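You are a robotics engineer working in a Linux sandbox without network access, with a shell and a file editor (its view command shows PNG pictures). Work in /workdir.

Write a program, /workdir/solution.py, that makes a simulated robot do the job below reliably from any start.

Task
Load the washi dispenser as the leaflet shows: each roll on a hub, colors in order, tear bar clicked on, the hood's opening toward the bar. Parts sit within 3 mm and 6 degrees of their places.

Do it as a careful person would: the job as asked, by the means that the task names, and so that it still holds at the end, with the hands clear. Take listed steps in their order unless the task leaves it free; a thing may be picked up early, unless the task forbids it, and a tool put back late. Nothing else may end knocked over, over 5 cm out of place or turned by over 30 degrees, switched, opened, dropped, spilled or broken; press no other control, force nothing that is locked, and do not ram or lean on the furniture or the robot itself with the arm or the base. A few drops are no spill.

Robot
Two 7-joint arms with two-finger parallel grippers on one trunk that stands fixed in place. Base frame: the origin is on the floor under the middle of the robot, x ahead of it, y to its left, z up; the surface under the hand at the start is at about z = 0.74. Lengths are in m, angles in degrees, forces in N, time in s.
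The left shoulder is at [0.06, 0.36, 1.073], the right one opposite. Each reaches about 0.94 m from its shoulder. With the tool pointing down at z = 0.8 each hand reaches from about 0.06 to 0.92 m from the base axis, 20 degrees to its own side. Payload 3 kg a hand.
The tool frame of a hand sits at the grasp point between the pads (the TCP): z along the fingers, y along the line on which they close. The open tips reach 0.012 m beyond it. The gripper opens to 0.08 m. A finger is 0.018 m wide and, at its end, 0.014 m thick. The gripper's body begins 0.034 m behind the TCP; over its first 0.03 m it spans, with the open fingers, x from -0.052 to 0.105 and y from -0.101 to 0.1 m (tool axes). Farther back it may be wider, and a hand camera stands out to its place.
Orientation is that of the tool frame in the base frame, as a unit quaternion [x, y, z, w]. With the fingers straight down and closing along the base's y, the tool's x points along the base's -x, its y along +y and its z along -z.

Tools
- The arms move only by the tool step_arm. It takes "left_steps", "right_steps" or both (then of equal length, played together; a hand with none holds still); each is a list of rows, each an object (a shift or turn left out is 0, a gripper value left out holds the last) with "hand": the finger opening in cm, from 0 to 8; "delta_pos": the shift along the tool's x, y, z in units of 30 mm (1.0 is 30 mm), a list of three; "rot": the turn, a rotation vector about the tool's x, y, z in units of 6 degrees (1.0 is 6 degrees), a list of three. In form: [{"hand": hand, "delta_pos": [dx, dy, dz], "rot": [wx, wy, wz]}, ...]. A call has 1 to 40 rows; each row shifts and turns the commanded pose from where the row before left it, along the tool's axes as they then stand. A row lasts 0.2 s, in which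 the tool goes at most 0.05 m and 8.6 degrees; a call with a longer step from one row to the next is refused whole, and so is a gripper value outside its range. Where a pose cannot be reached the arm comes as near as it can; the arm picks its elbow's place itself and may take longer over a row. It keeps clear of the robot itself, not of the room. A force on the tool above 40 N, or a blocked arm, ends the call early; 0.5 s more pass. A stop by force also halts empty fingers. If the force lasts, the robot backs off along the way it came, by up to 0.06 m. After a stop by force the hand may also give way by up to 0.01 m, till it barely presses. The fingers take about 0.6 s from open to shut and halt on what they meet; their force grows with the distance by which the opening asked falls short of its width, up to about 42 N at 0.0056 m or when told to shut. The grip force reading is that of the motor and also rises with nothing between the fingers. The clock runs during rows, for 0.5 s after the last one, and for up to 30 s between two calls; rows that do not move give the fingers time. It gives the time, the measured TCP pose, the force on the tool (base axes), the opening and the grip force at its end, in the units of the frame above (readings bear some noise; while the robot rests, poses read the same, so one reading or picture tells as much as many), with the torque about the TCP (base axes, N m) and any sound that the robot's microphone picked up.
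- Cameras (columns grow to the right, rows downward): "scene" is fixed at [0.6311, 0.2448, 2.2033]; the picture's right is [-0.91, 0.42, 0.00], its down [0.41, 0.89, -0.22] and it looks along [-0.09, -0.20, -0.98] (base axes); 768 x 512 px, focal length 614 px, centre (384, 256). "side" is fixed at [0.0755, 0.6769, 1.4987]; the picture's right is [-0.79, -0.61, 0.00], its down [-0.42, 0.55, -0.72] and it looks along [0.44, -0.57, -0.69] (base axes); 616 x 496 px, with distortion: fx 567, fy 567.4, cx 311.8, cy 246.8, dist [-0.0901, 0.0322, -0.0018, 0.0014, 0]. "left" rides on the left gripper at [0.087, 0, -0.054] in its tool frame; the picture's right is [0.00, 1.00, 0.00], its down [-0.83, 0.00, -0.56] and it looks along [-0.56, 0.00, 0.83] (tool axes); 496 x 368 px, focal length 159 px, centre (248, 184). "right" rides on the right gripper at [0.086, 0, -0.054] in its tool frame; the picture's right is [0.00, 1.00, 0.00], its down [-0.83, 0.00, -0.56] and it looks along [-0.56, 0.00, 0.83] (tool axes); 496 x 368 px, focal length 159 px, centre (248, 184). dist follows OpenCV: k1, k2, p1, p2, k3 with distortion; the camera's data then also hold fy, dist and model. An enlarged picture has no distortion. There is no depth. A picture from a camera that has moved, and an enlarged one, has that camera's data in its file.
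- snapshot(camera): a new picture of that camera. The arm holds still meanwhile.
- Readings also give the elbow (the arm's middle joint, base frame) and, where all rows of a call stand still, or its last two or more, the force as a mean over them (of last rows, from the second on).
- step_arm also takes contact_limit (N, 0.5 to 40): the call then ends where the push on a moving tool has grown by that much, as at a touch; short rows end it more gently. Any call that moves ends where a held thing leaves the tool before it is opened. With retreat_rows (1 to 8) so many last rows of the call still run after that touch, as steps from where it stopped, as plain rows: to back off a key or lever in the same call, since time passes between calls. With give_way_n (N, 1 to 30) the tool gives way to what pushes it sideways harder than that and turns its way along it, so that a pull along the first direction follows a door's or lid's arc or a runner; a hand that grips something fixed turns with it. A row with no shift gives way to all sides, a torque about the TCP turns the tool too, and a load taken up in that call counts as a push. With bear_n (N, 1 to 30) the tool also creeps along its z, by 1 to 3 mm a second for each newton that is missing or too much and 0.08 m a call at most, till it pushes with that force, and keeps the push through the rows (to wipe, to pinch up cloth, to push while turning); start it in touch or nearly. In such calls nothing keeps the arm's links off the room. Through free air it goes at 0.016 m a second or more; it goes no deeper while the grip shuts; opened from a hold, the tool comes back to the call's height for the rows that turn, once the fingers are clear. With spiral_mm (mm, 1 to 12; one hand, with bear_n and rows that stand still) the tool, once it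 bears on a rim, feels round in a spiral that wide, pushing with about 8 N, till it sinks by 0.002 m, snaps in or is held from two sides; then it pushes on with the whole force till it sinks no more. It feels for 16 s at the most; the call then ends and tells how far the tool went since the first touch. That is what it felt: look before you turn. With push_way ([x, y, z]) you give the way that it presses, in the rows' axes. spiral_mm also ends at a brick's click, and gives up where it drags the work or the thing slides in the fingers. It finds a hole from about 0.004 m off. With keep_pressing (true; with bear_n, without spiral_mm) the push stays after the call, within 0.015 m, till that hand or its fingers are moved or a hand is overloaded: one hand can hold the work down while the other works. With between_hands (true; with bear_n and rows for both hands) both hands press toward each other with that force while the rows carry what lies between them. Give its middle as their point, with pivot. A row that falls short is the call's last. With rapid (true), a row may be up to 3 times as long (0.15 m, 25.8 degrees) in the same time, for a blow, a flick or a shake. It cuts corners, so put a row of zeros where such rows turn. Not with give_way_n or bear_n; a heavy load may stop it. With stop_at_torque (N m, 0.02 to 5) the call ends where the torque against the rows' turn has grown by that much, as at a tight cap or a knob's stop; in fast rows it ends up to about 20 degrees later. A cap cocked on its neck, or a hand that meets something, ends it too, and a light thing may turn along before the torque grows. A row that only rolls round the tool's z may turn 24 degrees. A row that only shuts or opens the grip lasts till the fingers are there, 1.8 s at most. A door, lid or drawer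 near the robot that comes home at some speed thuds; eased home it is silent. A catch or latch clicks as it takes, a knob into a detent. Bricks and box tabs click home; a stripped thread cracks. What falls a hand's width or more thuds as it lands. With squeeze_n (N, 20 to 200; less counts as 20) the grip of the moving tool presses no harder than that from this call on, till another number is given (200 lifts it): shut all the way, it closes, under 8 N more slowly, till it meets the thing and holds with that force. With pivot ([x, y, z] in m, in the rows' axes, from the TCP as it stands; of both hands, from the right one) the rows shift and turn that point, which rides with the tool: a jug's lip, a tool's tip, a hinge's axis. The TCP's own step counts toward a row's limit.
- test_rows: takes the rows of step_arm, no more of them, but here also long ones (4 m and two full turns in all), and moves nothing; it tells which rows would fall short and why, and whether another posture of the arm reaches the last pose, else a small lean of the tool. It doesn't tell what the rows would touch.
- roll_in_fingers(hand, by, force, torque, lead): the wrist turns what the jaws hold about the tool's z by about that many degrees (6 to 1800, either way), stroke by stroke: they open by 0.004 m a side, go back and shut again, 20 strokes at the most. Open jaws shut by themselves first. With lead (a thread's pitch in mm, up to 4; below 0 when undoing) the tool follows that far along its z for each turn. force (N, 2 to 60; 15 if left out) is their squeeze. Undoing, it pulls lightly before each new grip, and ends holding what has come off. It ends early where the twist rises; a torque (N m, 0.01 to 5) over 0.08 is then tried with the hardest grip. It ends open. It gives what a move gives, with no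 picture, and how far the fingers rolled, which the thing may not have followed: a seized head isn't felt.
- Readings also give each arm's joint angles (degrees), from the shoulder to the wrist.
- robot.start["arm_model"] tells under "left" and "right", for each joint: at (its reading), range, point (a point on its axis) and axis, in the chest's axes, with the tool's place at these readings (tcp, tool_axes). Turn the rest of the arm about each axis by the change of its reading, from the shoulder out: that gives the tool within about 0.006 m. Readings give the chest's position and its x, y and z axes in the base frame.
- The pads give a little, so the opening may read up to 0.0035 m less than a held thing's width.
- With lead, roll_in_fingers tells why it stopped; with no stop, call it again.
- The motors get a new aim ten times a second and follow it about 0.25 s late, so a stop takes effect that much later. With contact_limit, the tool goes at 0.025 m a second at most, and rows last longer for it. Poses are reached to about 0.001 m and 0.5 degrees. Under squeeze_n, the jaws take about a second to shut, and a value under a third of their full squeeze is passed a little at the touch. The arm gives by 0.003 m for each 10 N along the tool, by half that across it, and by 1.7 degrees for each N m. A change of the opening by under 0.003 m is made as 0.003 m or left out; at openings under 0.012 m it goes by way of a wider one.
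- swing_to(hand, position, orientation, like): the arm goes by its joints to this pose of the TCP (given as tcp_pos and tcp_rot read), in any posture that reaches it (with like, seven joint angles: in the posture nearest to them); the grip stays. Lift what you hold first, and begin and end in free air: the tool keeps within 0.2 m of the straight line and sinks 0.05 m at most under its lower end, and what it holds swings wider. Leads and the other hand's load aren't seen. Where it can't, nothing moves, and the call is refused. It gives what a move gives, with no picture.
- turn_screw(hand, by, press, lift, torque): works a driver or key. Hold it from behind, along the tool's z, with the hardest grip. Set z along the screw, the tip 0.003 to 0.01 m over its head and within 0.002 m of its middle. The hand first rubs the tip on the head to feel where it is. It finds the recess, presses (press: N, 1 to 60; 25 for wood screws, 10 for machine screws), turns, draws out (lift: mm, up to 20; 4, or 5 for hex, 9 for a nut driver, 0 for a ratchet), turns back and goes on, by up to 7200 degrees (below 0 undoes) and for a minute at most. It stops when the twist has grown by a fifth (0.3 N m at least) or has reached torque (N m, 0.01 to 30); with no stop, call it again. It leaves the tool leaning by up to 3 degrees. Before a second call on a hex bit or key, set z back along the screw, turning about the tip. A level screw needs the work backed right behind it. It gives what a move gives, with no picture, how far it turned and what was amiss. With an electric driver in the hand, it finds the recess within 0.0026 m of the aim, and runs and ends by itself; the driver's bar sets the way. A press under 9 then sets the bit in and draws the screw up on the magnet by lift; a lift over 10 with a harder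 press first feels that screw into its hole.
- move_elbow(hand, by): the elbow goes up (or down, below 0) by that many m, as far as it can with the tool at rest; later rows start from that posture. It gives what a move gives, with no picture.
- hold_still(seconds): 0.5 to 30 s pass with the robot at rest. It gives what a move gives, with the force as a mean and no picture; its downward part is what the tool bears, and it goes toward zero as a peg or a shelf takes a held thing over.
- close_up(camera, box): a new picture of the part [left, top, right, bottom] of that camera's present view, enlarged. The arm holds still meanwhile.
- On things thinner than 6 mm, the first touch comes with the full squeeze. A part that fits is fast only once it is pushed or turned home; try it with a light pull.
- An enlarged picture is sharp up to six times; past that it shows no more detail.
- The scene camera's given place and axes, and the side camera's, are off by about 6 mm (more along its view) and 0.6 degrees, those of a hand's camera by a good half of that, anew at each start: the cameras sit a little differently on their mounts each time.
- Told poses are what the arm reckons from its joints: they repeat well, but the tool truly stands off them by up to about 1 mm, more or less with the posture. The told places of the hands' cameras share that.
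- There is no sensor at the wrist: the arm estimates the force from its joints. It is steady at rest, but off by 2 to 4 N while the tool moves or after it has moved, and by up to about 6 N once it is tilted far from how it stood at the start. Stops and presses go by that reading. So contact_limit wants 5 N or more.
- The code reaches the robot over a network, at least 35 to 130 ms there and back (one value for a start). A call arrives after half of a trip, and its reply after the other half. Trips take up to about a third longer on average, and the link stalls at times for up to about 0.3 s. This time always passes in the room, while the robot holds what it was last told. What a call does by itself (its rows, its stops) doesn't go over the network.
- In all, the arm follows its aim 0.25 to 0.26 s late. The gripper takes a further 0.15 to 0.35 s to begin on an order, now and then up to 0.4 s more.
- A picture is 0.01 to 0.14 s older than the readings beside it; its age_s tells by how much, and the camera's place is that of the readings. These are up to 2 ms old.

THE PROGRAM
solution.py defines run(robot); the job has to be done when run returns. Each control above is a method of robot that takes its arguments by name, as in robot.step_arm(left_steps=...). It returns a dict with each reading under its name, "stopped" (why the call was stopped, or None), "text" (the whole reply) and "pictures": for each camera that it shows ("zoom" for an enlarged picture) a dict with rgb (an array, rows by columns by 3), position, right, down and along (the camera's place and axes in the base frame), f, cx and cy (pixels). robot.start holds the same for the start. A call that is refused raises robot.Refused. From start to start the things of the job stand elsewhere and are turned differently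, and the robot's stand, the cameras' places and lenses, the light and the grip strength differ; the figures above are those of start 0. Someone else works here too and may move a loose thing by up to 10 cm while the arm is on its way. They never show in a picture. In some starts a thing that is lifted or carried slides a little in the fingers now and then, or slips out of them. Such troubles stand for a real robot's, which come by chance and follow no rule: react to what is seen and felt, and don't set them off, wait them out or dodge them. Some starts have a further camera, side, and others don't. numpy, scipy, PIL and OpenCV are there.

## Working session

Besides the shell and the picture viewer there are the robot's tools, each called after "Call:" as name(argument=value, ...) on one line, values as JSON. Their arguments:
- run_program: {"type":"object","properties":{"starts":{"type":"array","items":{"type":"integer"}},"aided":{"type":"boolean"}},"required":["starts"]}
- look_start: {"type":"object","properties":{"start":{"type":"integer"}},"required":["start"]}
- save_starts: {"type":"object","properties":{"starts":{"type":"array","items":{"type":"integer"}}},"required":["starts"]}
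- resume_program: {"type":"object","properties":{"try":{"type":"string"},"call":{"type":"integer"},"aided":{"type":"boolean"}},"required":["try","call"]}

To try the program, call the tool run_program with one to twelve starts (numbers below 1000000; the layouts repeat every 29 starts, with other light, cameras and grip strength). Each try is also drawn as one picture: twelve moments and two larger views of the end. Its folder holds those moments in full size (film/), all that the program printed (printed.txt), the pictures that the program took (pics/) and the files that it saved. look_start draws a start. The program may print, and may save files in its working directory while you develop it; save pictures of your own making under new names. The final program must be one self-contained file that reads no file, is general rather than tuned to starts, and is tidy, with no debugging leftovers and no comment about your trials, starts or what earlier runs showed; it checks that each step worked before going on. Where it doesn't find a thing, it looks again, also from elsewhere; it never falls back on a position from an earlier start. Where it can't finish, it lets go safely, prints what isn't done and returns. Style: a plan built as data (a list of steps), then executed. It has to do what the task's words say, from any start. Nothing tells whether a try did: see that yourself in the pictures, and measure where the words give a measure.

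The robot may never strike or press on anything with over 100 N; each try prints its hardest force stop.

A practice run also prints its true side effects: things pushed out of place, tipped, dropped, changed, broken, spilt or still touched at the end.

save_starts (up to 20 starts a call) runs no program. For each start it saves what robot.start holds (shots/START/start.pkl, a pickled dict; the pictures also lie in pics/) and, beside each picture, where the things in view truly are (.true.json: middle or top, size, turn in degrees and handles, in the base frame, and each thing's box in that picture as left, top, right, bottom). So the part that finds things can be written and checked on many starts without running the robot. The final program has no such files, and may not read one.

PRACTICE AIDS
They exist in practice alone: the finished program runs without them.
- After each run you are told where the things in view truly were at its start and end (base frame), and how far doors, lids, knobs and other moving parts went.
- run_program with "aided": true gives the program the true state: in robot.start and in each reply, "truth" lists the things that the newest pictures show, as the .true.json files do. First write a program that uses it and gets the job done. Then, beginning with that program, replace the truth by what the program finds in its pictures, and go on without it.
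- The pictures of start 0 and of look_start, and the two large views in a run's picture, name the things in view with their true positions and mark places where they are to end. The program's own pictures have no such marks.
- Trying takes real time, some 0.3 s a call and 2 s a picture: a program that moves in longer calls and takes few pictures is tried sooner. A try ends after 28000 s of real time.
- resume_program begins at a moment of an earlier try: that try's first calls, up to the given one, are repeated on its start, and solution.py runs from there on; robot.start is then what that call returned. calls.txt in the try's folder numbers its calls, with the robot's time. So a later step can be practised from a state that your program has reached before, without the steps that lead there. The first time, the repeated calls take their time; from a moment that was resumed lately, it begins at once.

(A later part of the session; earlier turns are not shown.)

```bash
cd /workdir; cat src/g_finding*
```

```text
# ---------------------------------------------------------------- finding things

# Where the hands look from: ahead of and beside the board's middle, height, yaw and pitch.
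STATIONS = [(0.0, 0.2, 0.29, 0, 8), (-0.05, 0.3, 0.26, -60, 0), (-0.03, 0.18, 0.24, 45, 0)]


def find_board(bench):
    """Finds the board from where the hands are, else from higher up."""
    guesses = shift(0.55, 0, BOARD_Z) @ turns('z', *np.arange(-105, -74, 1.5))
    for x in (None, 0.45, 0.62):
        if x is not None:
            for arm in bench.arms:
                arm.move(raised(arm.pose, 0.05), tool_at([x, arm.sign * 0.22, TABLE_Z + 0.38]))
        fit = best_fit(BOARD, [bench.look(arm, None) for arm in bench.arms], guesses, 0.28,
                       stiffness((50, 50, 5), (0.5, 0.5, 10)), tries=2)
        if fit.share > 0.15:
            bench.board = on_board(fit.pose)
            return
    raise Trouble('the board is not in sight')


def read_leaflet(bench):
    """Finds the leaflet behind the board and takes the order of the colours from its view from above."""
    arm = bench.arms[0]
    standing = [bench.board @ shift(0, 0.21, z * MM) @ turn('z', yaw) @ turn('x', 60)
                for yaw in range(-16, 17, 2) for z in (-10, -5, 0)]
    for aside, back in ((0.03, 0.02), (0.1, 0.06), (-0.04, 0.06)):
        bench.travel(arm, tool_at(bench.board[:3, 3] + [-back, aside, 0.25], 0, -12), 0.08)
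        view = bench.look(arm, apply(bench.board, box(both(270), (110, 310), (-9, 200)) * MM))
        fit = best_fit(LEAFLET, [view], standing, 0.12, stiffness((50, 50, 6), (2, 2, 10)), tries=6)
        if fit.share > 0.22:
            view = bench.look(arm, apply(fit.pose, box((5, 195), (0, 95), [0]) * MM))
            for roll, printed in zip(bench.rolls, printed_hues(view, fit.pose)):
                roll.hue = printed
            bench.leaflet = fit.pose
            return
    raise Trouble('the leaflet is not in sight')


def printed_hues(view, leaflet):
    """The hues of the rolls in the leaflet's view from above, from the first bay to the last."""
    def colour(us, vs):
        return view.colours(apply(leaflet, box(us, vs, [0]) * MM)).mean(axis=0)

    paper, plate = colour((8, 10, 12), range(25, 65, 4)), colour(range(40, 160, 4), (27, 29))
    readings = [np.array([colour(u + offset + np.linspace(-4, 4, 5), np.linspace(40, 63, 15))
                          for u in 50.5 + 24.73 * np.arange(BAY_COUNT)]) for offset in range(-10, 11)]
    stripes = max(readings, key=lambda colours: np.linalg.norm(unit(colours) - unit(plate), axis=1).sum())
    return [hue(stripe[None] / paper) for stripe in stripes]


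def calibrate_camera(bench, arm):
    """Learns how a hand camera sits on its mount by looking at the base from several sides."""
    line = bench.base.middle() - arm.shoulder
    sightings, rough = [], bench.base.pose
    for yaw in np.degrees(np.arctan2(line[1], line[0])) + arm.sign * np.array([75, 0, -75, -150]):
        bench.go_and_see(arm, bench.base.middle() + 0.02 * UP, yaw)
        view = bench.look(arm, apply(rough, box(both(85), both(55), (0, 45)) * MM), bench.base)
        fit = best_fit(BASE, [view], [raised(rough, z * MM) for z in range(-8, 9, 4)], 0.022, stiffness(20, 3), tries=3)
        if fit.share > BASES.least_share:
            sightings.append((view.pose, fit.pose))
    if len(sightings) < 3:
        raise Trouble(f'the {arm.side} camera did not find the base again')
    arm.correction, pose = calibrate(sightings)
    arm.calibrated = True
    bench.place_base(pose)


def recognise_roll(views, pose):
    """Tells a bare roll from one with a hub in it: (shape, fit)."""
    upward = pose if pose[2, 2] > 0 else pose @ turn('x', 180)
    poses = [upward, upward @ turn('x', 180)] if tilt(upward) > 60 else [upward]
    looks = [(shape, refine(shape, views, pose, stiffness(1, 3), 1.5 * MM))
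             for shape in (ROLL, ROLL_WITH_HUB_UP, ROLL_ON_HUB) for pose in poses]
    return max(looks, key=lambda look: look[1].share)


def recognise_bar(views, pose):
    """Tells on which of its faces the tear bar lies; its holes show unless that is a side."""
    fits = [strongest(search(BAR, views, pose @ bar_rolled(a + flip), 2, (6, 2, 1)) for flip in (0, 180))
            for a in (0, 90)]
    level, on_side = sorted(fits, key=lambda fit: -abs(fit.pose[2, 2]))
    return level if holes_show(views, level.pose) > 0.25 else on_side


def seeds(bench, kind, overview, count):
    """Where something like this kind of part shows among what isn't known yet: (strength, place) each."""
    arm, view = overview
    length, width, height = kind.patch
    chart = Chart(view, [bench.board[0, 3], bench.board[1, 3] + arm.sign * 0.22, TABLE_Z + height * MM], 0.28, 2 * MM)
    rays = chart.points.reshape(-1, 3) - view.eye
    ground = view.eye + rays * (BOARD_Z - view.eye[2]) / rays[:, 2:]
    unexplained = cv2.erode(np.uint8(bench.focus(view).sees(ground)).reshape(chart.shown.shape), np.ones((5, 5)))
    local, sheet = (apply(inverse(pose), chart.points) for pose in (bench.board, bench.leaflet))
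    allowed = (np.abs(local[..., 1]) < 0.26) & (arm.sign * local[..., 0] < 0.02) & chart.shown
    allowed &= (sheet[..., 2] > 0) | (np.abs(sheet[..., 0]) > 0.21)
    return spots(chart, kind.likeness(chart.rgb / table_colour(chart)) * unexplained, allowed, length, width, count)


def along_ray(eye, place, poses):
    """The poses, each moved over its own level to where the eye sees it in line with the place."""
    poses = np.array(poses)
    poses[:, :3, 3] = eye + np.outer((poses[:, 2, 3] - eye[2]) / (place[2] - eye[2]), place - eye)
    return poses


def sighting_at(bench, kind, place):
    """Takes a close look at a place from the stations: the best match for this kind as (shape, fit, view)."""
    around = place + box(*[both(0.8 * kind.shape.radius + 0.018)] * 2, both(0.03))
    arms = bench.arms if kind in (BARS, HOODS) else [bench.arms[int(place[1] < bench.board[1, 3])]]
    views = [bench.look(arm, around) for arm in arms]
    guesses = shift(*place[:2]) @ np.array(kind.guesses)
    if kind is BASES:
        loaded = base_shape(*(i for i, roll in enumerate(bench.rolls) if roll.mounted))
        return BASE, best_fit(loaded, views, guesses, 0.035, stiffness(20, 3), tries=6), views[0]
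    fit = best_fit(kind.shape, views, guesses, 0.022, tries=6)
    if kind.after_a_fall and fit.share < kind.sure_share:
        guesses = along_ray(views[0].eye, place, kind.after_a_fall)
        fit = strongest([fit, best_fit(kind.shape, views, guesses, 0.022, tries=8)])
    fit = strongest([fit, search(kind.shape, views, fit.pose, 6, kind.doubt)])
    return *(recognise_roll(views, fit.pose) if kind is ROLLS else (kind.shape, fit)), views[0]


def scan(bench, parts, overviews, earlier):
    """Tries likely places until these parts of one kind are found.

    A doubtful match counts only where an earlier look had one too; the places of the others are given back.
    """
    kind, missing, doubtful = parts[0].kind, list(parts), []
    places = [(np.inf, place) for place in earlier]
    places += [seed for overview in overviews for seed in seeds(bench, kind, overview, len(parts) + 6)]

    def free(point):
        return all(solids.distance(apply(inverse(pose), point)) > 4 * MM
                   for solids, pose in bench.obstacles(bench.base) if solids is not BOARD.bulk)

    for strength, place in sorted(places, key=lambda seed: -seed[0]):
        if not (missing and strength > 0.03 and free(place)):
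            continue
        shape, fit, view = sighting_at(bench, kind, place)
        middle = apply(fit.pose, shape.middle)
        if fit.share < kind.least_share or not free(middle):
            continue
        if fit.share > kind.sure_share or any(np.linalg.norm(middle - before) < 8 * MM for before in earlier):
            part = missing.pop(0)
            part.shape, part.pose = shape, fit.pose
            if kind is ROLLS:
                part.seen_hue = roll_hue(view, fit.pose)
        else:
            doubtful.append(middle)
    return doubtful


def roll_hue(view, pose):
    points = np.vstack([ring(20, z) for z in both(8.05)] + [ring(23.05, z) for z in (-4, 0, 4)])
    points = apply(pose, points * MM)
    return hue(view.colours(points[view.behind([(ROLL.solids, pose)]).sees(points)]))


def sort_rolls(bench, rolls):
    """Hands what was seen of the loose rolls to the bays whose colours they match."""
    seen = [(roll.pose, roll.shape, roll.seen_hue) for roll in rolls if roll.pose is not None]
    misfits = wrap(np.subtract.outer([roll.hue for roll in rolls], [sighting[2] for sighting in seen])) ** 2
    for roll in rolls:
        roll.pose = None
    for i, j in zip(*linear_sum_assignment(misfits)):
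        rolls[i].pose, rolls[i].shape, rolls[i].seen_hue = seen[j]
        if len(seen) == len(rolls):
            rolls[i].hue = rolls[i].seen_hue
        if in_place(bench, rolls[i], rolls[i].pose, 7, 20):
            rolls[i].pose, rolls[i].shape = bench.base.pose @ rolls[i].seat, ROLL_ON_HUB


def overlook(bench):
    """Takes both hands to the next pair of stations; gives each camera's view of its half of the board."""
    ahead, aside, height, yaw, pitch = STATIONS[bench.surveys % len(STATIONS)]
    x, y = bench.board[:2, 3]
    for arm in sorted(bench.arms, key=lambda arm: arm.sign * (arm.pose[1, 3] - y)):
        station = tool_at([x + ahead, y + arm.sign * aside, TABLE_Z + height], arm.sign * yaw, pitch)
        bench.travel(arm, station, None if arm.load else 0.08, alone=False)
    halves = [box(x + np.array(both(0.24)), y + arm.sign * np.array([-0.06, 0.5]), [BOARD_Z]) for arm in bench.arms]
    overviews = [(arm, bench.look(arm, half, *bench.parts)) for arm, half in zip(bench.arms, halves)]
    if all(arm.calibrated for arm in bench.arms):
        bench.board = on_board(best_fit(BOARD, [view for _, view in overviews], bench.board @ turns('z', -1, 0, 1),
                                        0.02, stiffness((20, 20, 2), (0.3, 0.3, 3))).pose)
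    return overviews


def survey(bench, kinds=(BASES, HOODS, ROLLS, BARS, HUBS)):
    """Finds afresh every part of these kinds that is not in a hand, from as many stations as it takes."""
    sought = [part for part in bench.parts if part.kind in kinds and part not in bench.loads()]
    loose = {kind: [part for part in sought if part.kind is kind and not part.mounted] for kind in kinds}
    earlier = {kind: [part.middle() for part in loose[kind] if part.pose is not None] for kind in kinds}

    def missing(kind):
        parts = [part for part in loose[kind] if part.pose is None]
        if kind is HUBS:
            wanted = sum(roll.shape is ROLL for roll in bench.rolls)
            return parts[:max(wanted - sum(hub.pose is not None for hub in bench.hubs), 0)]
        return parts

    for attempt in range(len(STATIONS)):
        overviews = overlook(bench)
        for part in sought if attempt == 0 else []:
            part.pose = None
        for kind in kinds:
            if missing(kind):
                earlier[kind] += scan(bench, missing(kind), overviews, earlier[kind])
            if bench.base.pose is None:
                break
            bench.place_base(bench.base.pose)
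            if kind is ROLLS:
                sort_rolls(bench, loose[ROLLS])
        if not any(missing(kind) for kind in kinds):
            break
        bench.surveys += 1
    require(bench.base)
    bench.up_to_date = HUBS in kinds


def require(*parts):
    for part in parts:
        if part.pose is None:
            raise Trouble(f'the {part.name} is not in sight')


def inspect(bench, arm, part, earlier=(), millimetres=6):
    """Measures a part from where the hand is, together with earlier views of it."""
    view = bench.look(arm, part.shape.surroundings(part.pose, (millimetres + 3) * MM), part)
    fit = search(part.shape, [*earlier, view], part.pose, millimetres, part.kind.doubt)
    if refine(part.shape, [view], fit.pose, stiffness(0.3, 0.3), MM).share < 0.8 * part.kind.least_share:
        raise Trouble(f'the {part.name} is not where it was')
    part.pose = fit.pose
    return view


def look_from_both_sides(bench, part, yaw):
    """Views of a part along this yaw and against it, by the nearer hand."""
    arm, views = min(bench.arms, key=lambda arm: np.linalg.norm(arm.shoulder - part.middle())), []
    for way in sorted([yaw, yaw + 180], key=lambda way: abs(wrap(way - heading(arm.pose @ FINGERS_DOWN)))):
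        bench.go_and_see(arm, part.middle(), way)
        views.append(bench.look(arm, part.shape.surroundings(part.pose, 0.015), part))
    return views


def examine(bench, part):
    """Tells how the tear bar or the hood lies; gives the views that show it."""
    views = look_from_both_sides(bench, part, heading(part.pose) + 90)
    fit = search(part.shape, views, part.pose, 8, part.kind.doubt)
    if part.kind is BARS:
        fit = recognise_bar(views, fit.pose)
    if fit.share < part.kind.least_share:
        raise Trouble(f'the {part.name} is not where it was')
    part.pose = fit.pose
    if part.kind is HOODS:
        open_side, closed_side = (np.nanmean([hem_shows(view, fit.pose, side) for view in views]) for side in both(1))
        if open_side > closed_side:
            part.pose = fit.pose @ turn('z', 180)
    return views


def track(bench, part, views):
    """Measures the base, or a roll, that lies flat and about where it was."""
    views, belief = [bench.focus(view, part) for view in views], stiffness((3, 3, 1), (0.3, 0.3, 1))
    fit = likelier(refine(part.shape, views, part.pose, belief, 3 * MM),
                   best_fit(part.shape, views, part.pose @ turns('z', -1, 0, 1), 5 * MM, belief, tries=3))
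    if fit.share < 0.6 * part.kind.least_share:
        raise Trouble(f'the {part.name} is not where it was')
    part.pose = fit.pose
    if part is bench.base:
        bench.place_base(fit.pose)


def in_place(bench, part, pose, millimetres, degrees):
    """Tells whether this pose of a part is that near to its place on the base."""
    place = bench.base.pose @ part.seat
    distance = np.linalg.norm(apply(pose, part.kind.shape.middle) - apply(place, part.kind.shape.middle))
    turned = 90 - abs(90 - angle(pose[:3, 2], place[:3, 2])) if part.shape.turned else apart(pose, place)[1]
    return distance < millimetres * MM and turned < degrees


def confirm_mounted(bench, part, views):
    """Tells from these views whether a part sits in its place, and notes it."""
    track(bench, bench.base, views)
    place, views = bench.base.pose @ part.seat, [bench.focus(view, part) for view in views]
    fit = strongest([refine(part.shape, views, place, stiffness(2, 2)), search(part.shape, views, place, 4, (3, 3, 3))])
    part.mounted = fit.share > 0.65 * part.kind.least_share and in_place(bench, part, fit.pose, 2.8, 5.5)
    bench.place_base(bench.base.pose)
    return part.mounted
```

```bash
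cd /workdir; cat src/h_handling* src/i_job*
```

```text
# ---------------------------------------------------------------- handling

EASY = 9.0                  # the cost up to which a part is taken as it lies
WAITING = shift(z=-0.06)    # where a hand stands before it takes a part over


def holds(arm, kind):
    return kind.widths[0] < arm.width < kind.widths[1]


def take(bench, choice, sequel, grasps, earlier=()):
    """Picks a part up, after measuring it from close by."""
    part, arm, kind = choice.part, choice.arm, choice.part.kind
    for _ in range(4):
        tool = part.pose @ choice.spin @ choice.grasp
        bench.travel(arm, hover(tool), kind.opening, then=[tool])
        inspect(bench, arm, part, earlier)
        choice = bench.choose([part], [arm], grasps, sequel, near=arm.pose)
        if choice is None:
            return False
        tool = part.pose @ choice.spin @ choice.grasp
        distance, turned = apart(hover(tool), arm.pose)
        if distance < 0.012 and turned < 10:
            break
    else:
        raise Trouble(f'the {part.name} looks different each time')
    arm.settle(hover(tool, 0.025))
    if arm.feel(tool) > 2.5 * MM:
        raise Trouble(f'the fingers met something on the way to the {part.name}')
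    arm.settle(tool, 0.6 * MM)
    arm.grip(0, kind.squeeze)
    if not holds(arm, kind):
        raise Trouble(f'the fingers missed the {part.name}')
    arm.load, arm.grasp, part.mounted = part, choice.grasp, False
    if part.shape is ROLL_WITH_HUB_UP:
        part.shape = ROLL_ON_HUB
    arm.move(hover(arm.pose))
    return True


def measure_load(bench, arm, view=None):
    """Finds how the part now sits between the pads, where it may have slid or turned."""
    part = arm.load
    if not holds(arm, part.kind):
        raise Trouble(f'the {part.name} has left the fingers')
    view = bench.focus(view or bench.look(arm, part.shape.surroundings(part.pose, 0.01)), part)
    held = inverse(arm.grasp)
    rough = search(part.shape, [view], part.pose, 6, (3, 12, 1), arm.pose).pose
    slid = moved(held, change_between(held, inverse(arm.pose) @ rough) * [1, 0, 1, 0, 1, 0])
    belief = stiffness((1.5, 0.3, 1.5), (1.5, 3, 0.5), arm.pose)
    fit = likelier(*(refine(part.shape, [view], arm.pose @ start, belief) for start in (held, slid)))
    if fit.share < 0.7 * part.kind.least_share:
        raise Trouble(f'the {part.name} does not sit in the fingers as it should')
    part.pose, arm.grasp = fit.pose, inverse(fit.pose) @ arm.pose


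def let_go(arm, opening):
    """Opens the fingers and draws them up and away."""
    arm.load = arm.grasp = None
    arm.grip(opening)
    arm.move(hover(arm.pose))


def resting_places(bench, part, rests):
    """Poses in which a part could be set down on the board, and their costs."""
    points, spot_costs = bench.free_spots(part)
    stale = [sum(np.linalg.norm(point[:2] - place[:2]) < 0.04 for place in part.set_downs) for point in points]
    corners, poses, costs = part.kind.shape.solids.corners, [], []
    for rest, rest_cost in rests:
        height = BOARD_Z - apply(rest, corners)[:, 2].min()
        for point, cost in zip(points, spot_costs + np.multiply(stale, 3)):
            poses.append(shift(*point[:2], height) @ turns('z', *range(0, 360, 15)) @ rest)
            costs.append(np.full(len(poses[-1]), cost + rest_cost))
    poses, costs = np.concatenate(poses), np.concatenate(costs)
    bounds = part.kind.shape.bulk.corners
    inside = bench.margin_on_board(apply(poses, bounds)).min(axis=-1) > 0.006
    return poses[inside], costs[inside]


def resting_place(bench, arm, part, grasp, places):
    """The best of these places for a part held so: (cost, pose)."""
    poses, costs = places
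    tools, obstacles = poses @ grasp, bench.obstacles(part)

    def crowding(i):
        gap = gap_to(obstacles, part.shape.bulk, poses[i]) / MM
        return bench.crowding(tools[i], part.kind.opening, obstacles) + 3 * ramp(gap, 25, 6) if gap > 6 else np.inf

    cost, i = lightest(costs + bench.effort(arm, tools, part.kind.opening), crowding)
    return cost, None if i is None else poses[i]


def set_down(bench, arm):
    """Lays what a hand holds on a free spot of the board."""
    part = arm.load
    as_it_hangs = (FINGERS_DOWN @ inverse(arm.grasp)) * [1, 1, 1, 0] + np.diag([0, 0, 0, 1])
    places = resting_places(bench, part, [*part.kind.rests, (as_it_hangs, 12)])
    _, place = resting_place(bench, arm, part, arm.grasp, places)
    if place is None:
        raise Trouble(f'there is no place for the {part.name}')
    bench.travel(arm, hover(place @ arm.grasp), then=[place @ arm.grasp])
    with contextlib.suppress(Trouble):
        measure_load(bench, arm)
    arm.settle(hover(place @ arm.grasp, 0.04), 2 * MM)
    if arm.feel(raised(place @ arm.grasp, -0.3 * MM)) > 12 * MM:
        raise Trouble(f'the {part.name} met something on its way down')
    if part.shape is ROLL_ON_HUB and tilt(part.pose) < 45:
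        part.shape = ROLL_WITH_HUB_UP
    part.set_downs += (part.middle(),)
    let_go(arm, part.kind.opening)
    if part.shape.turned:
        settled = min(part.kind.guesses, key=lambda pose: angle(pose[:3, 2], part.pose[:3, 2]))
        part.pose[:3, :3] = settled[:3, :3]
    inspect(bench, arm, part, millimetres=10)


def ferry(bench, parts, earlier=()):
    """Moves one of these parts to where it lies well and both hands can get at it."""
    grasps, places = parts[0].kind.grasps, resting_places(bench, parts[0], parts[0].kind.rests)

    def sequel(arm, grasp):
        return resting_place(bench, arm, parts[0], grasp, places)[0]

    choice = bench.choose(parts, bench.arms, grasps, sequel)
    if choice is None or not take(bench, choice, sequel, grasps, earlier):
        raise Trouble(f'no hand can get at the {parts[0].name}')
    set_down(bench, choice.arm)


def meeting_place(bench, giver, grasp, opening):
    """Where a part is best passed on to the other hand, so that the two hands form a V over the board."""
    part, taker = giver.load, bench.other(giver)
    backs = -giver.grasp[:3, 2], -grasp[:3, 2]
    up, left = unit(backs[0] + backs[1]), giver.sign * unit(backs[0] - backs[1])
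    meeting = shift(*part.shape.middle)
    meeting[:3, :3] = np.column_stack([np.cross(left, up), left, up])
    points, spot_costs = bench.free_spots(part)
    options = box(range(len(points)), (0.12, 0.16), either_way(0, 15, 30))
    poses = np.array([shift(*points[int(i)] + height * UP) @ turn('z', yaw) for i, height, yaw in options])
    poses = poses @ inverse(meeting)
    costs = spot_costs[options[:, 0].astype(int)] / 2 + options[:, 1] / 0.04 + (options[:, 2] / 30) ** 2
    obstacles, holds_at = bench.obstacles(part), ((giver, giver.grasp), (taker, grasp), (taker, grasp @ WAITING))
    _, i = lightest(costs + sum(arm.strain(poses @ hold) + bench.ill_luck(poses @ hold) for arm, hold in holds_at),
                    lambda i: sum(bench.crowding(poses[i] @ hold, opening, obstacles) for _, hold in holds_at))
    if i is None:
        raise Trouble('the hands have no place to meet')
    return poses[i]


def hand_over(bench, giver, grasp):
    """Passes a part to the other hand, which takes it with this grasp; gives that hand."""
    part, taker, opening = giver.load, bench.other(giver), giver.load.kind.opening + 0.005
    bench.travel(giver, meeting_place(bench, giver, grasp, opening) @ giver.grasp)
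    measure_load(bench, giver)
    if gap_to(giver.hand(), PALM, part.pose @ grasp) < 3 * MM:
        raise Trouble(f'the {part.name} has turned too far in the fingers')
    bench.travel(taker, part.pose @ grasp @ WAITING, opening, then=[part.pose @ grasp], alone=False)
    view = bench.look(taker, part.shape.surroundings(part.pose, 0.01), part)
    fit = search(part.shape, [view], part.pose, 5, (2, 2, 2))
    if fit.share < 0.7 * part.kind.least_share:
        raise Trouble(f'the other hand does not see the {part.name}')
    gap = gap_to(giver.hand()[:1], finger_solids(round(opening / MM)), part.pose @ grasp)
    for clearance in 3 * MM, 4.5 * MM:
        hold = raised(grasp, min(gap - clearance, 0))
        taker.settle(fit.pose @ hold @ shift(z=-0.04))
        if taker.feel(fit.pose @ hold) < 3 * MM:
            break
    else:
        raise Trouble('the hands met too early')
    taker.settle(fit.pose @ hold, 0.6 * MM)
    taker.grip(0, part.kind.squeeze)
    if not holds(taker, part.kind):
        raise Trouble(f'the other hand missed the {part.name}')
    taker.load, taker.grasp, giver.load, giver.grasp = part, hold, None, None
    giver.grip(opening)
    giver.move(giver.pose @ shift(z=-0.08))
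    return taker


def line_up(bench, arm, fixture, seat, height):
    """Brings the load to this height over its seat in the fixture, seeing both in one picture."""
    part = arm.load
    for _ in range(3):
        points = np.vstack([part.shape.surroundings(pose, 0.012) for pose in (part.pose, fixture.pose @ seat)])
        view = bench.look(arm, points)
        measure_load(bench, arm, view)
        track(bench, fixture, [view])
        seated = fixture.pose @ seat @ arm.grasp
        if bench.crowding(seated, arm.width, bench.obstacles(part, fixture, *bench.rolls)) == np.inf:
            raise Trouble(f'the {part.name} has turned too far in the fingers')
        near = apart(arm.pose, raised(seated, height))[0] < 3 * MM
        arm.settle(raised(seated, height))
        if near:
            break


def lower(bench, arm, fixture, seat, height, stages, tolerance):
    """Lowers the load into its seat through these shifts (mm), and lines it up again whenever it is stopped."""
    bench.travel(arm, raised(fixture.pose @ seat @ arm.grasp, height + 0.02), then=[fixture.pose @ seat @ arm.grasp])
    for _ in range(3):
        line_up(bench, arm, fixture, seat, height)
        goal, above, axes = fixture.pose @ seat @ arm.grasp, arm.pose, turn('z', heading(fixture.pose))
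        if all(arm.feel(shift(*apply(axes, stage) * MM) @ goal) < tolerance for stage in stages):
            return goal
        arm.move(above)
    raise Trouble(f'the {arm.load.name} does not go into its place')


# ---------------------------------------------------------------- the job

def worth_taking(choice):
    """An awkward grasp is used only when moving the part has not made it easier."""
    return choice is not None and (choice.cost < EASY or len(choice.part.set_downs) > 0)


def seat_cost(bench, arm, part, seats, grasp):
    """The best of these seats on the base for a part held so: (cost, index)."""
    tools = bench.base.pose @ np.array(seats) @ grasp
    return bench.easiest(arm, tools, part.kind.widths[1], bench.obstacles(part, bench.base, *bench.rolls))


def hub_seats(grasp):
    """Poses of a hub in its roll's frame: on the board, or as deep as the fingertips allow."""
    tips = apply(grasp, finger_solids(34).corners)[:, 2].min()
    return shift(z=max(6.8 * MM, 9.6 * MM - tips)) @ ANY_SPIN


def insert_hub(bench, roll):
    """Lays the roll flat within reach and lowers a hub into it."""
    hubs = [hub for hub in bench.hubs if hub.pose is not None]
    require(roll, *(hubs or bench.hubs))
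    grasps = [grasp for grasp in HUBS.grasps if angle(grasp[:3, 2], -UP) < 60]

    def seating(arm, grasp):
        return bench.easiest(arm, roll.pose @ hub_seats(grasp) @ grasp, HUBS.opening, bench.obstacles(roll, arm.load))

    def sequel(arm, grasp):
        return seating(arm, grasp)[0]

    if tilt(roll.pose) > 5 or (not roll.set_downs and max(sequel(arm, grasp_at(9.25)) for arm in bench.arms) > 4):
        return ferry(bench, [roll])
    choice = bench.choose(hubs, bench.arms, grasps, sequel)
    if not worth_taking(choice):
        return ferry(bench, hubs)
    if not take(bench, choice, sequel, grasps):
        return
    arm, hub = choice.arm, choice.part
    seat = hub_seats(arm.grasp)[seating(arm, arm.grasp)[1]]
    lower(bench, arm, roll, seat, 0.02, [(0, 0, 0)], 3 * MM)
    hub.pose, roll.shape = None, ROLL_WITH_HUB_UP
    let_go(arm, HUBS.opening)
    view = inspect(bench, arm, roll)
    roll.shape, _ = recognise_roll([view], roll.pose)
    if roll.shape is ROLL:
        raise Trouble(f'the hub is not in {roll.name}')


def hang_roll(bench, roll):
    """Takes a roll with its hub, stands it on edge in the other hand and lowers it into its bay."""
    require(roll)
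    if in_place(bench, roll, roll.pose, 7, 20):
        if confirm_mounted(bench, roll, look_from_both_sides(bench, roll, heading(bench.base.pose))):
            return
    grasps = [ROLL_FROM_ABOVE, ROLL_ON_EDGE]

    def sequel(arm, grasp):
        return seat_cost(bench, bench.other(arm) if grasp is ROLL_FROM_ABOVE else arm, roll, [roll.seat], ROLL_ON_EDGE)[0]

    choice = bench.choose([roll], bench.arms, grasps, sequel)
    if not worth_taking(choice):
        return ferry(bench, [roll])
    if not take(bench, choice, sequel, grasps):
        return
    arm = choice.arm
    if arm.grasp is ROLL_FROM_ABOVE:
        arm = hand_over(bench, arm, ROLL_ON_EDGE)
    lower(bench, arm, bench.base, roll.seat, 0.036, [(-1.1, 0, 19), (0.3, 0, 17), (0.3, 0, 0.3)], 1.5 * MM)
    let_go(arm, 0.052)
    confirm_mounted(bench, roll, [bench.look(arm, roll.shape.surroundings(roll.pose, 0.02))])


def turn_bar_over(bench, bar, views):
    """Gives a bar that lies on its side or back a quarter turn by passing it to the other hand."""
    def sequel(arm, grasp):
        return abs(abs(grasp[0, 3]) - 0.03) / 0.015

    choice = bench.choose([bar], bench.arms, BAR_BY_ITS_FACES, sequel)
    if choice is None or not take(bench, choice, sequel, BAR_BY_ITS_FACES, views):
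        raise Trouble('no hand can get at the tear bar')
    held = choice.arm.grasp
    face = bar_rolled(90 if held[2, 2] > 0.5 else 0)
    taker = hand_over(bench, choice.arm, face @ grasp_above(3, 0, held[0, 3] / MM - 60 * np.sign(held[0, 3])))
    set_down(bench, taker)


def click_bar(bench, bar):
    """Sets the tear bar on its two pegs and presses it home."""
    require(bar)
    views = examine(bench, bar)
    if tilt(bar.pose) > 45:
        return turn_bar_over(bench, bar, views)
    seats = bar.seat @ BARS.spins

    def sequel(arm, grasp):
        return seat_cost(bench, arm, bar, seats, grasp)[0]

    choice = bench.choose([bar], bench.arms, [BAR_FROM_ABOVE], sequel)
    if not worth_taking(choice):
        return ferry(bench, [bar], views)
    if not take(bench, choice, sequel, [BAR_FROM_ABOVE], views):
        return
    arm = choice.arm
    seat = seats[seat_cost(bench, arm, bar, seats, arm.grasp)[1]]
    arm.sounds.clear()
    goal = lower(bench, arm, bench.base, seat, 0.012, [(0, 0, 0)], 5 * MM)
    for force in 32, 38:
        arm.feel(raised(goal, -0.015), force, step=0.001)
        arm.move(goal)
        if any(word in sound for sound in arm.sounds for word in ('snap', 'click')):
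            break
    else:
        raise Trouble('the tear bar does not click')
    bar.mounted = True
    let_go(arm, 0.0155)


def put_hood_on(bench, hood):
    """Lowers the hood over the rolls, its opening toward the tear bar."""
    require(hood)
    views = examine(bench, hood)
    if in_place(bench, hood, hood.pose, 7, 20) and confirm_mounted(bench, hood, views):
        return

    def sequel(arm, grasp):
        return seat_cost(bench, arm, hood, [hood.seat], grasp)[0]

    choice = bench.choose([hood], bench.arms, HOODS.grasps, sequel)
    if not worth_taking(choice):
        return ferry(bench, [hood], views)
    if not take(bench, choice, sequel, HOODS.grasps, views):
        return
    lower(bench, choice.arm, bench.base, hood.seat, 0.06, [(0, 0, 12), (0, 0, -0.5)], 2.5 * MM)
    let_go(choice.arm, HOODS.opening)
    confirm_mounted(bench, hood, look_from_both_sides(bench, hood, heading(hood.pose) + 90))


def empty_hands(bench):
    """Sets down what an interrupted step left in a hand."""
    for arm in bench.arms:
        if arm.load:
            set_down(bench, arm)


def release(bench):
    """Where a load can't be taken anywhere: lowers it until it touches, and lets go."""
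    for arm in bench.arms:
        if arm.load:
            arm.feel(raised(arm.pose, TABLE_Z + 0.012 - arm.pose[2, 3]))
            let_go(arm, arm.load.kind.opening)


def withdraw(bench):
    """After a mishap: notes it, frees empty fingers and draws the hands back."""
    bench.up_to_date = False
    for arm in sorted(bench.arms, key=lambda arm: arm.load is not None):
        if arm.load and not holds(arm, arm.load.kind):
            arm.load = arm.grasp = None
        if arm.pose[2, 3] < TABLE_Z + 0.22:
            bench.mishaps.append(arm.pose)
            if not arm.load:
                arm.grip(min(arm.width + 0.006, 0.08))
            high = arm.pose[2, 3] > TABLE_Z + 0.11
            arm.send(arm.rows([arm.pose @ shift(z=-0.06) if high else hover(arm.pose, 0.07)], 0.02, 6.0))


def calibrate_cameras(bench):
    survey(bench, [BASES])
    for arm in bench.arms:
        if not arm.calibrated:
            calibrate_camera(bench, arm)


def clear_hands(bench):
    for arm in bench.arms:
        bench.park(arm)


Step = collections.namedtuple('Step', 'name action subjects done tries', defaults=[4])


def make_plan(bench):
    """The steps of the job, and those that end the work whether or not the job is done."""
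    def mounting(name, action, part):
        return Step(name, action, [part], lambda: part.mounted, 8)

    emptying = Step('empty the hands', empty_hands, [], lambda: not bench.loads())
    job = [Step('find the board', find_board, [], lambda: bench.board is not None, 2),
           Step('read the leaflet', read_leaflet, [], lambda: bench.leaflet is not None, 2),
           Step('calibrate the hand cameras', calibrate_cameras, [], lambda: all(a.calibrated for a in bench.arms)),
           emptying,
           Step('find the parts', survey, [], lambda: bench.up_to_date)]
    for roll in bench.rolls:
        job += [Step(f'put a hub into {roll.name}', insert_hub, [roll], lambda roll=roll: roll.shape is not ROLL, 12),
                mounting(f'hang {roll.name} in its bay', hang_roll, roll)]
    job += [mounting('click the tear bar on', click_bar, bench.bar),
            mounting('put the hood on', put_hood_on, bench.hood)]
    ending = [emptying, Step('let go', release, [], emptying.done),
              Step('take the hands away', clear_hands, [], lambda: all(arm.parked() for arm in bench.arms))]
    return job, ending


def execute(bench, plan, refused):
    """Always works on the first step that is not done, until one has used up its tries."""
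    tries = collections.Counter()
    while (step := next((step for step in plan if not step.done()), None)) and tries[step.name] < step.tries:
        try:
            step.action(bench, *step.subjects)
        except (Trouble, refused) as trouble:
            print(f'{step.name}: {trouble}')
            with contextlib.suppress(refused):
                withdraw(bench)
        tries[step.name] = 0 if step.done() else tries[step.name] + 1


def run(robot):
    bench = Bench(robot)
    job, ending = make_plan(bench)
    execute(bench, job, robot.Refused)
    for step in ending:
        execute(bench, [step], robot.Refused)
    undone = [step.name for step in job + ending[1:] if not step.done()]
    print('Not done: ' + '; '.join(undone) if undone else 'The dispenser is loaded.')
```

```bash
cd /workdir; cat dev/dbg.py; cat dev/sum.py; ls runs | tail -40
```

```text
# ================================================================ development harness
import pickle, sys, time, traceback
_LOG, _VIEWS, _S = open('log.txt', 'w'), [], dict(depth=0, truth=[], t=0.0, calls=0)
_NAMES = {id(v): k for k, v in list(globals().items()) if isinstance(v, (Shape,))}
_SOL = {id(v.solids): k for k, v in list(globals().items()) if isinstance(v, Shape)}
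def log(*a):
    print(f"{_S['t']:5.0f} c{_S['calls']:<3} v{len(_VIEWS):<3}", ' ' * _S['depth'], *a, file=_LOG, flush=True)
def _f(x, n=1): return '(' + ','.join(f'{v:.{n}f}' for v in np.ravel(x)) + ')'
def vs_truth(part):
    if part.pose is None: return f'{part.name}: none'
    key = {ROLLS: 'roll', HUBS: 'hub', BARS: 'bar', HOODS: 'hood', BASES: 'base'}[part.kind]
    m = apply(part.pose, part.kind.shape.middle)
    s = f'{part.name} {_NAMES[id(part.shape)]} {_f(m, 3)} t{tilt(part.pose):.0f}' + ('' if part.shape.turned else f' y{heading(part.pose):.1f}')
    T = [t for t in _S['truth'] if key in t['name']]
    if T:
        t = min(T, key=lambda t: np.linalg.norm(t['centre'] - m))
        s += f" err{_f((m - t['centre']) * 1000)} T{t['tilt']:.0f}" + ('' if part.shape.turned else f" Y{t['yaw']}")
    return s
def seat_error(part):
    key = {ROLLS: 'roll', BARS: 'bar', HOODS: 'hood'}[part.kind]
    B = [t for t in _S['truth'] if 'base' in t['name']]; T = [t for t in _S['truth'] if key in t['name']]
    if not (B and T): return part.name
    base = shift(*B[0]['centre'][:2], BOARD_Z) @ turn('z', B[0]['yaw']); m = apply(base @ part.seat, part.kind.shape.middle)
    t = min(T, key=lambda t: np.linalg.norm(t['centre'] - m))
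    return f"{t['name']} {_f((t['centre'] - m) @ base[:3, :3] * 1000)} T{t['tilt']:.0f}" + (f" dY{wrap(t['yaw'] - B[0]['yaw']):.0f}" if key != 'roll' else '')
class _Robot:
    def __init__(s, r): s._r = r; s.start = r.start; s.Refused = r.Refused
    def __getattr__(s, n):
        def call(**k):
            rep = getattr(s._r, n)(**k); _S['calls'] += 1
            _S['t'] = rep.get('time_s', _S['t'])
            if n == 'close_up': _S['truth'] = rep.get('truth', []); _S['pic'] = rep['pictures']['zoom']
            if n == 'test_rows' and 'every row is in reach' not in rep['text']: log('test_rows:', rep['text'][:160].replace('\n', ' '))
            if rep.get('stopped'): log('STOP', rep['stopped'][:150])
            for line in rep.get('text', '').split('\n'):
                if 'heard' in line: log('SOUND', line[:100])
            return rep
        return call
_look = Bench.look
def _look2(bench, self, points, *subjects):
    v = _look(bench, self, points, *subjects); p = _S['pic']
    v.rec = dict(side=self.side, tool=self.pose, width=self.width, corr=self.correction, truth=_S['truth'], fits={},
                 who=[f.name for f in traceback.extract_stack()[-7:-1] if f.name not in ('w', 'look', '<listcomp>', '<lambda>', 'execute')][-2:],
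                 blockers=[(_SOL[id(s)], q) for s, q in v.blockers if id(s) in _SOL], load=self.load and (_NAMES[id(self.load.shape)], self.load.pose),
                 jpg=cv2.imencode('.jpg', p['rgb'][..., :3], [1, 97])[1], cam={k: p[k] for k in p if k != 'rgb'})
    _VIEWS.append(v.rec); return v
Bench.look = _look2
_print = print
def print(*a, **k):
    if 'file' not in k:
        _S['n'] = _S.get('n', 0) + 1; log('PRINT', *a)
        a = [str(x)[:130] for x in a]
        if _S['n'] > 4 and not a[0].startswith(('Not done', 'The disp', 'Trace', 'FINAL')): return
    _print(*a, **k)
_refine = refine
def refine(shape, views, pose, belief, reach=2 * MM):
    f = _refine(shape, views, pose, belief, reach)
    for v in views:
        if hasattr(v, 'rec'):
            old = v.rec['fits'].get(_NAMES.get(id(shape), 'BASE'))
            if old is None or f.evidence > old[2]: v.rec['fits'][_NAMES.get(id(shape), 'BASE')] = tuple(f)
    return f
def _shares(n=1): return ' '.join(f'{k}:{f[1]:.2f}' for r in _VIEWS[-n:] for k, f in r['fits'].items())
def _wrap(name, after=None, owner=None):
    fn = getattr(owner, name) if owner else globals()[name]
    def w(*a, **k):
        if after is None: log('>', name, *[x.name for x in a if isinstance(x, Part)], *[x.side for x in a if isinstance(x, Arm)])
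        _S['depth'] += 1; t = time.process_time()
        try: r = fn(*a, **k)
        except Trouble as e:
            log('!', name, e, _shares()); raise
        finally: _S['depth'] -= 1
        if after: log(name, after(r, *a), *([f'[{time.process_time() - t:.0f}s]'] if time.process_time() - t > 3 else []))
        return r
    setattr(owner, name, w) if owner else globals().__setitem__(name, w)
for _n in 'insert_hub hang_roll click_bar put_hood_on ferry hand_over set_down withdraw turn_bar_over empty_hands'.split(): _wrap(_n)
def _tool(p): return f"{_f(p[:3, 3], 3)} yaw{heading(p @ FINGERS_DOWN):.0f} lean{angle(p[:3, 2], -UP):.0f}"
_wrap('survey', lambda r, b, *a: ''.join('\n        ' + vs_truth(p) + (f' h{p.seen_hue:.0f}' if p.kind is ROLLS else '') for p in b.parts if p.pose is not None))
_wrap('read_leaflet', lambda r, b: f'{_shares(2)} {_f([x.hue for x in b.rolls], 0)}')
_wrap('calibrate_camera', lambda r, b, a: f'{a.side} {_shares(4)} {_f(change_between(np.eye(4), a.correction) * 1000)} {vs_truth(b.base)}')
_wrap('inspect', lambda r, b, a, p, *x: f'{_shares()} {vs_truth(p)}')
_wrap('examine', lambda r, b, p: f'{_shares(1)} {vs_truth(p)} ' + (_f([hem_shows(v, p.pose, s) for s in (-1, 1) for v in r], 2) if p.kind is HOODS else f'holes {holes_show(r, p.pose):.2f}'))
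_wrap('measure_load', lambda r, b, a, *x: f'{_shares()} w{a.width * 1000:.1f} held{_f(inverse(a.grasp)[:3, 3] * 1000)} ax{_f(np.degrees(a.grasp[2, :3]), 0)} {vs_truth(a.load)}')
_wrap('track', lambda r, b, f, v: f'{_shares(1)} {vs_truth(f)}')
_wrap('confirm_mounted', lambda r, b, p, v: f'{r} {_shares()} {seat_error(p)}')
_wrap('roll_hue', lambda r, *a: f'{r:.0f}') if 0 else None
_wrap('unwind', lambda r, a: f'{a.side} {_f(a.joints, 0)}', Arm)
_wrap('travel', lambda r, b, a, *x: f'{a.side[0]} {_tool(a.pose)} J{_f(a.joints, 0)}', Bench)
_wrap('choose', lambda r, *a: 'none' if r is None else f'{r.part.name} {r.arm.side} cost {r.cost:.1f} {_tool(r.part.pose @ r.spin @ r.grasp)}', Bench)
_wrap('feel', lambda r, a, *x: f'short {r * 1000:.1f}', Arm)
_STATES = []
_choose = Bench.choose
def _choose2(b, *a, **k):
    _STATES.append(dict(board=b.board, leaflet=b.leaflet, t=_S['t'], parts=[(p.pose, _NAMES[id(p.shape)], p.mounted) for p in b.parts])); return _choose(b, *a, **k)
Bench.choose = _choose2
_run = run
def run(robot):
    try: _run(_Robot(robot))
    except Exception: log(traceback.format_exc()); _print(traceback.format_exc()[-600:])
    finally:
        log('END cpu', round(time.process_time())); pickle.dump(_VIEWS, open('views.pkl', 'wb')); pickle.dump(_STATES, open('bench.pkl', 'wb'))
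import sys,re,glob
for f in sorted(glob.glob(f'/workdir/runs/{sys.argv[1]}*/log.txt')):
    L=open(f).read().split('\n'); name=f.split('/')[-2]
    print(name, [l.split()[0]+'s '+l.split()[-1] for l in L if 'END cpu' in l], 'ferry',sum('> ferry' in l for l in L),'unwind',sum('unwind' in l for l in L),'stops',sum('STOP' in l for l in L))
    n=0
    for i,l in enumerate(L):
        if 'PRINT' in l or 'Traceback' in l or 'confirm_mounted False' in l or 'other arm' in l:
            n+=1
            if n<=int(sys.argv[2]) if len(sys.argv)>2 else n<=5 or 'Not done' in l or 'loaded' in l: print('   ',i+1,re.sub(r'\s+',' ',l)[:170])
    E=[re.search(r'(\(.*?\))',l).group(1) for l in L if 'confirm_mounted True' in l and '(' in l]
    if E: print('    seats',*E)
014_start21
014_start22
014_start23
014_start24
014_start27
014_start3
014_start7
014_start9
015_start4
016_start4
017_start0
017_start12
017_start17
017_start19
017_start3
017_start9
018_start12
018_start17
018_start2
018_start25
018_start3
018_start7
019_start1
019_start10
019_start12
019_start17
019_start25
019_start5
019_start6
019_start8
020_start0
020_start1
020_start11
020_start13
020_start14
020_start17
020_start4
020_start5
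020_start6
020_start9
```

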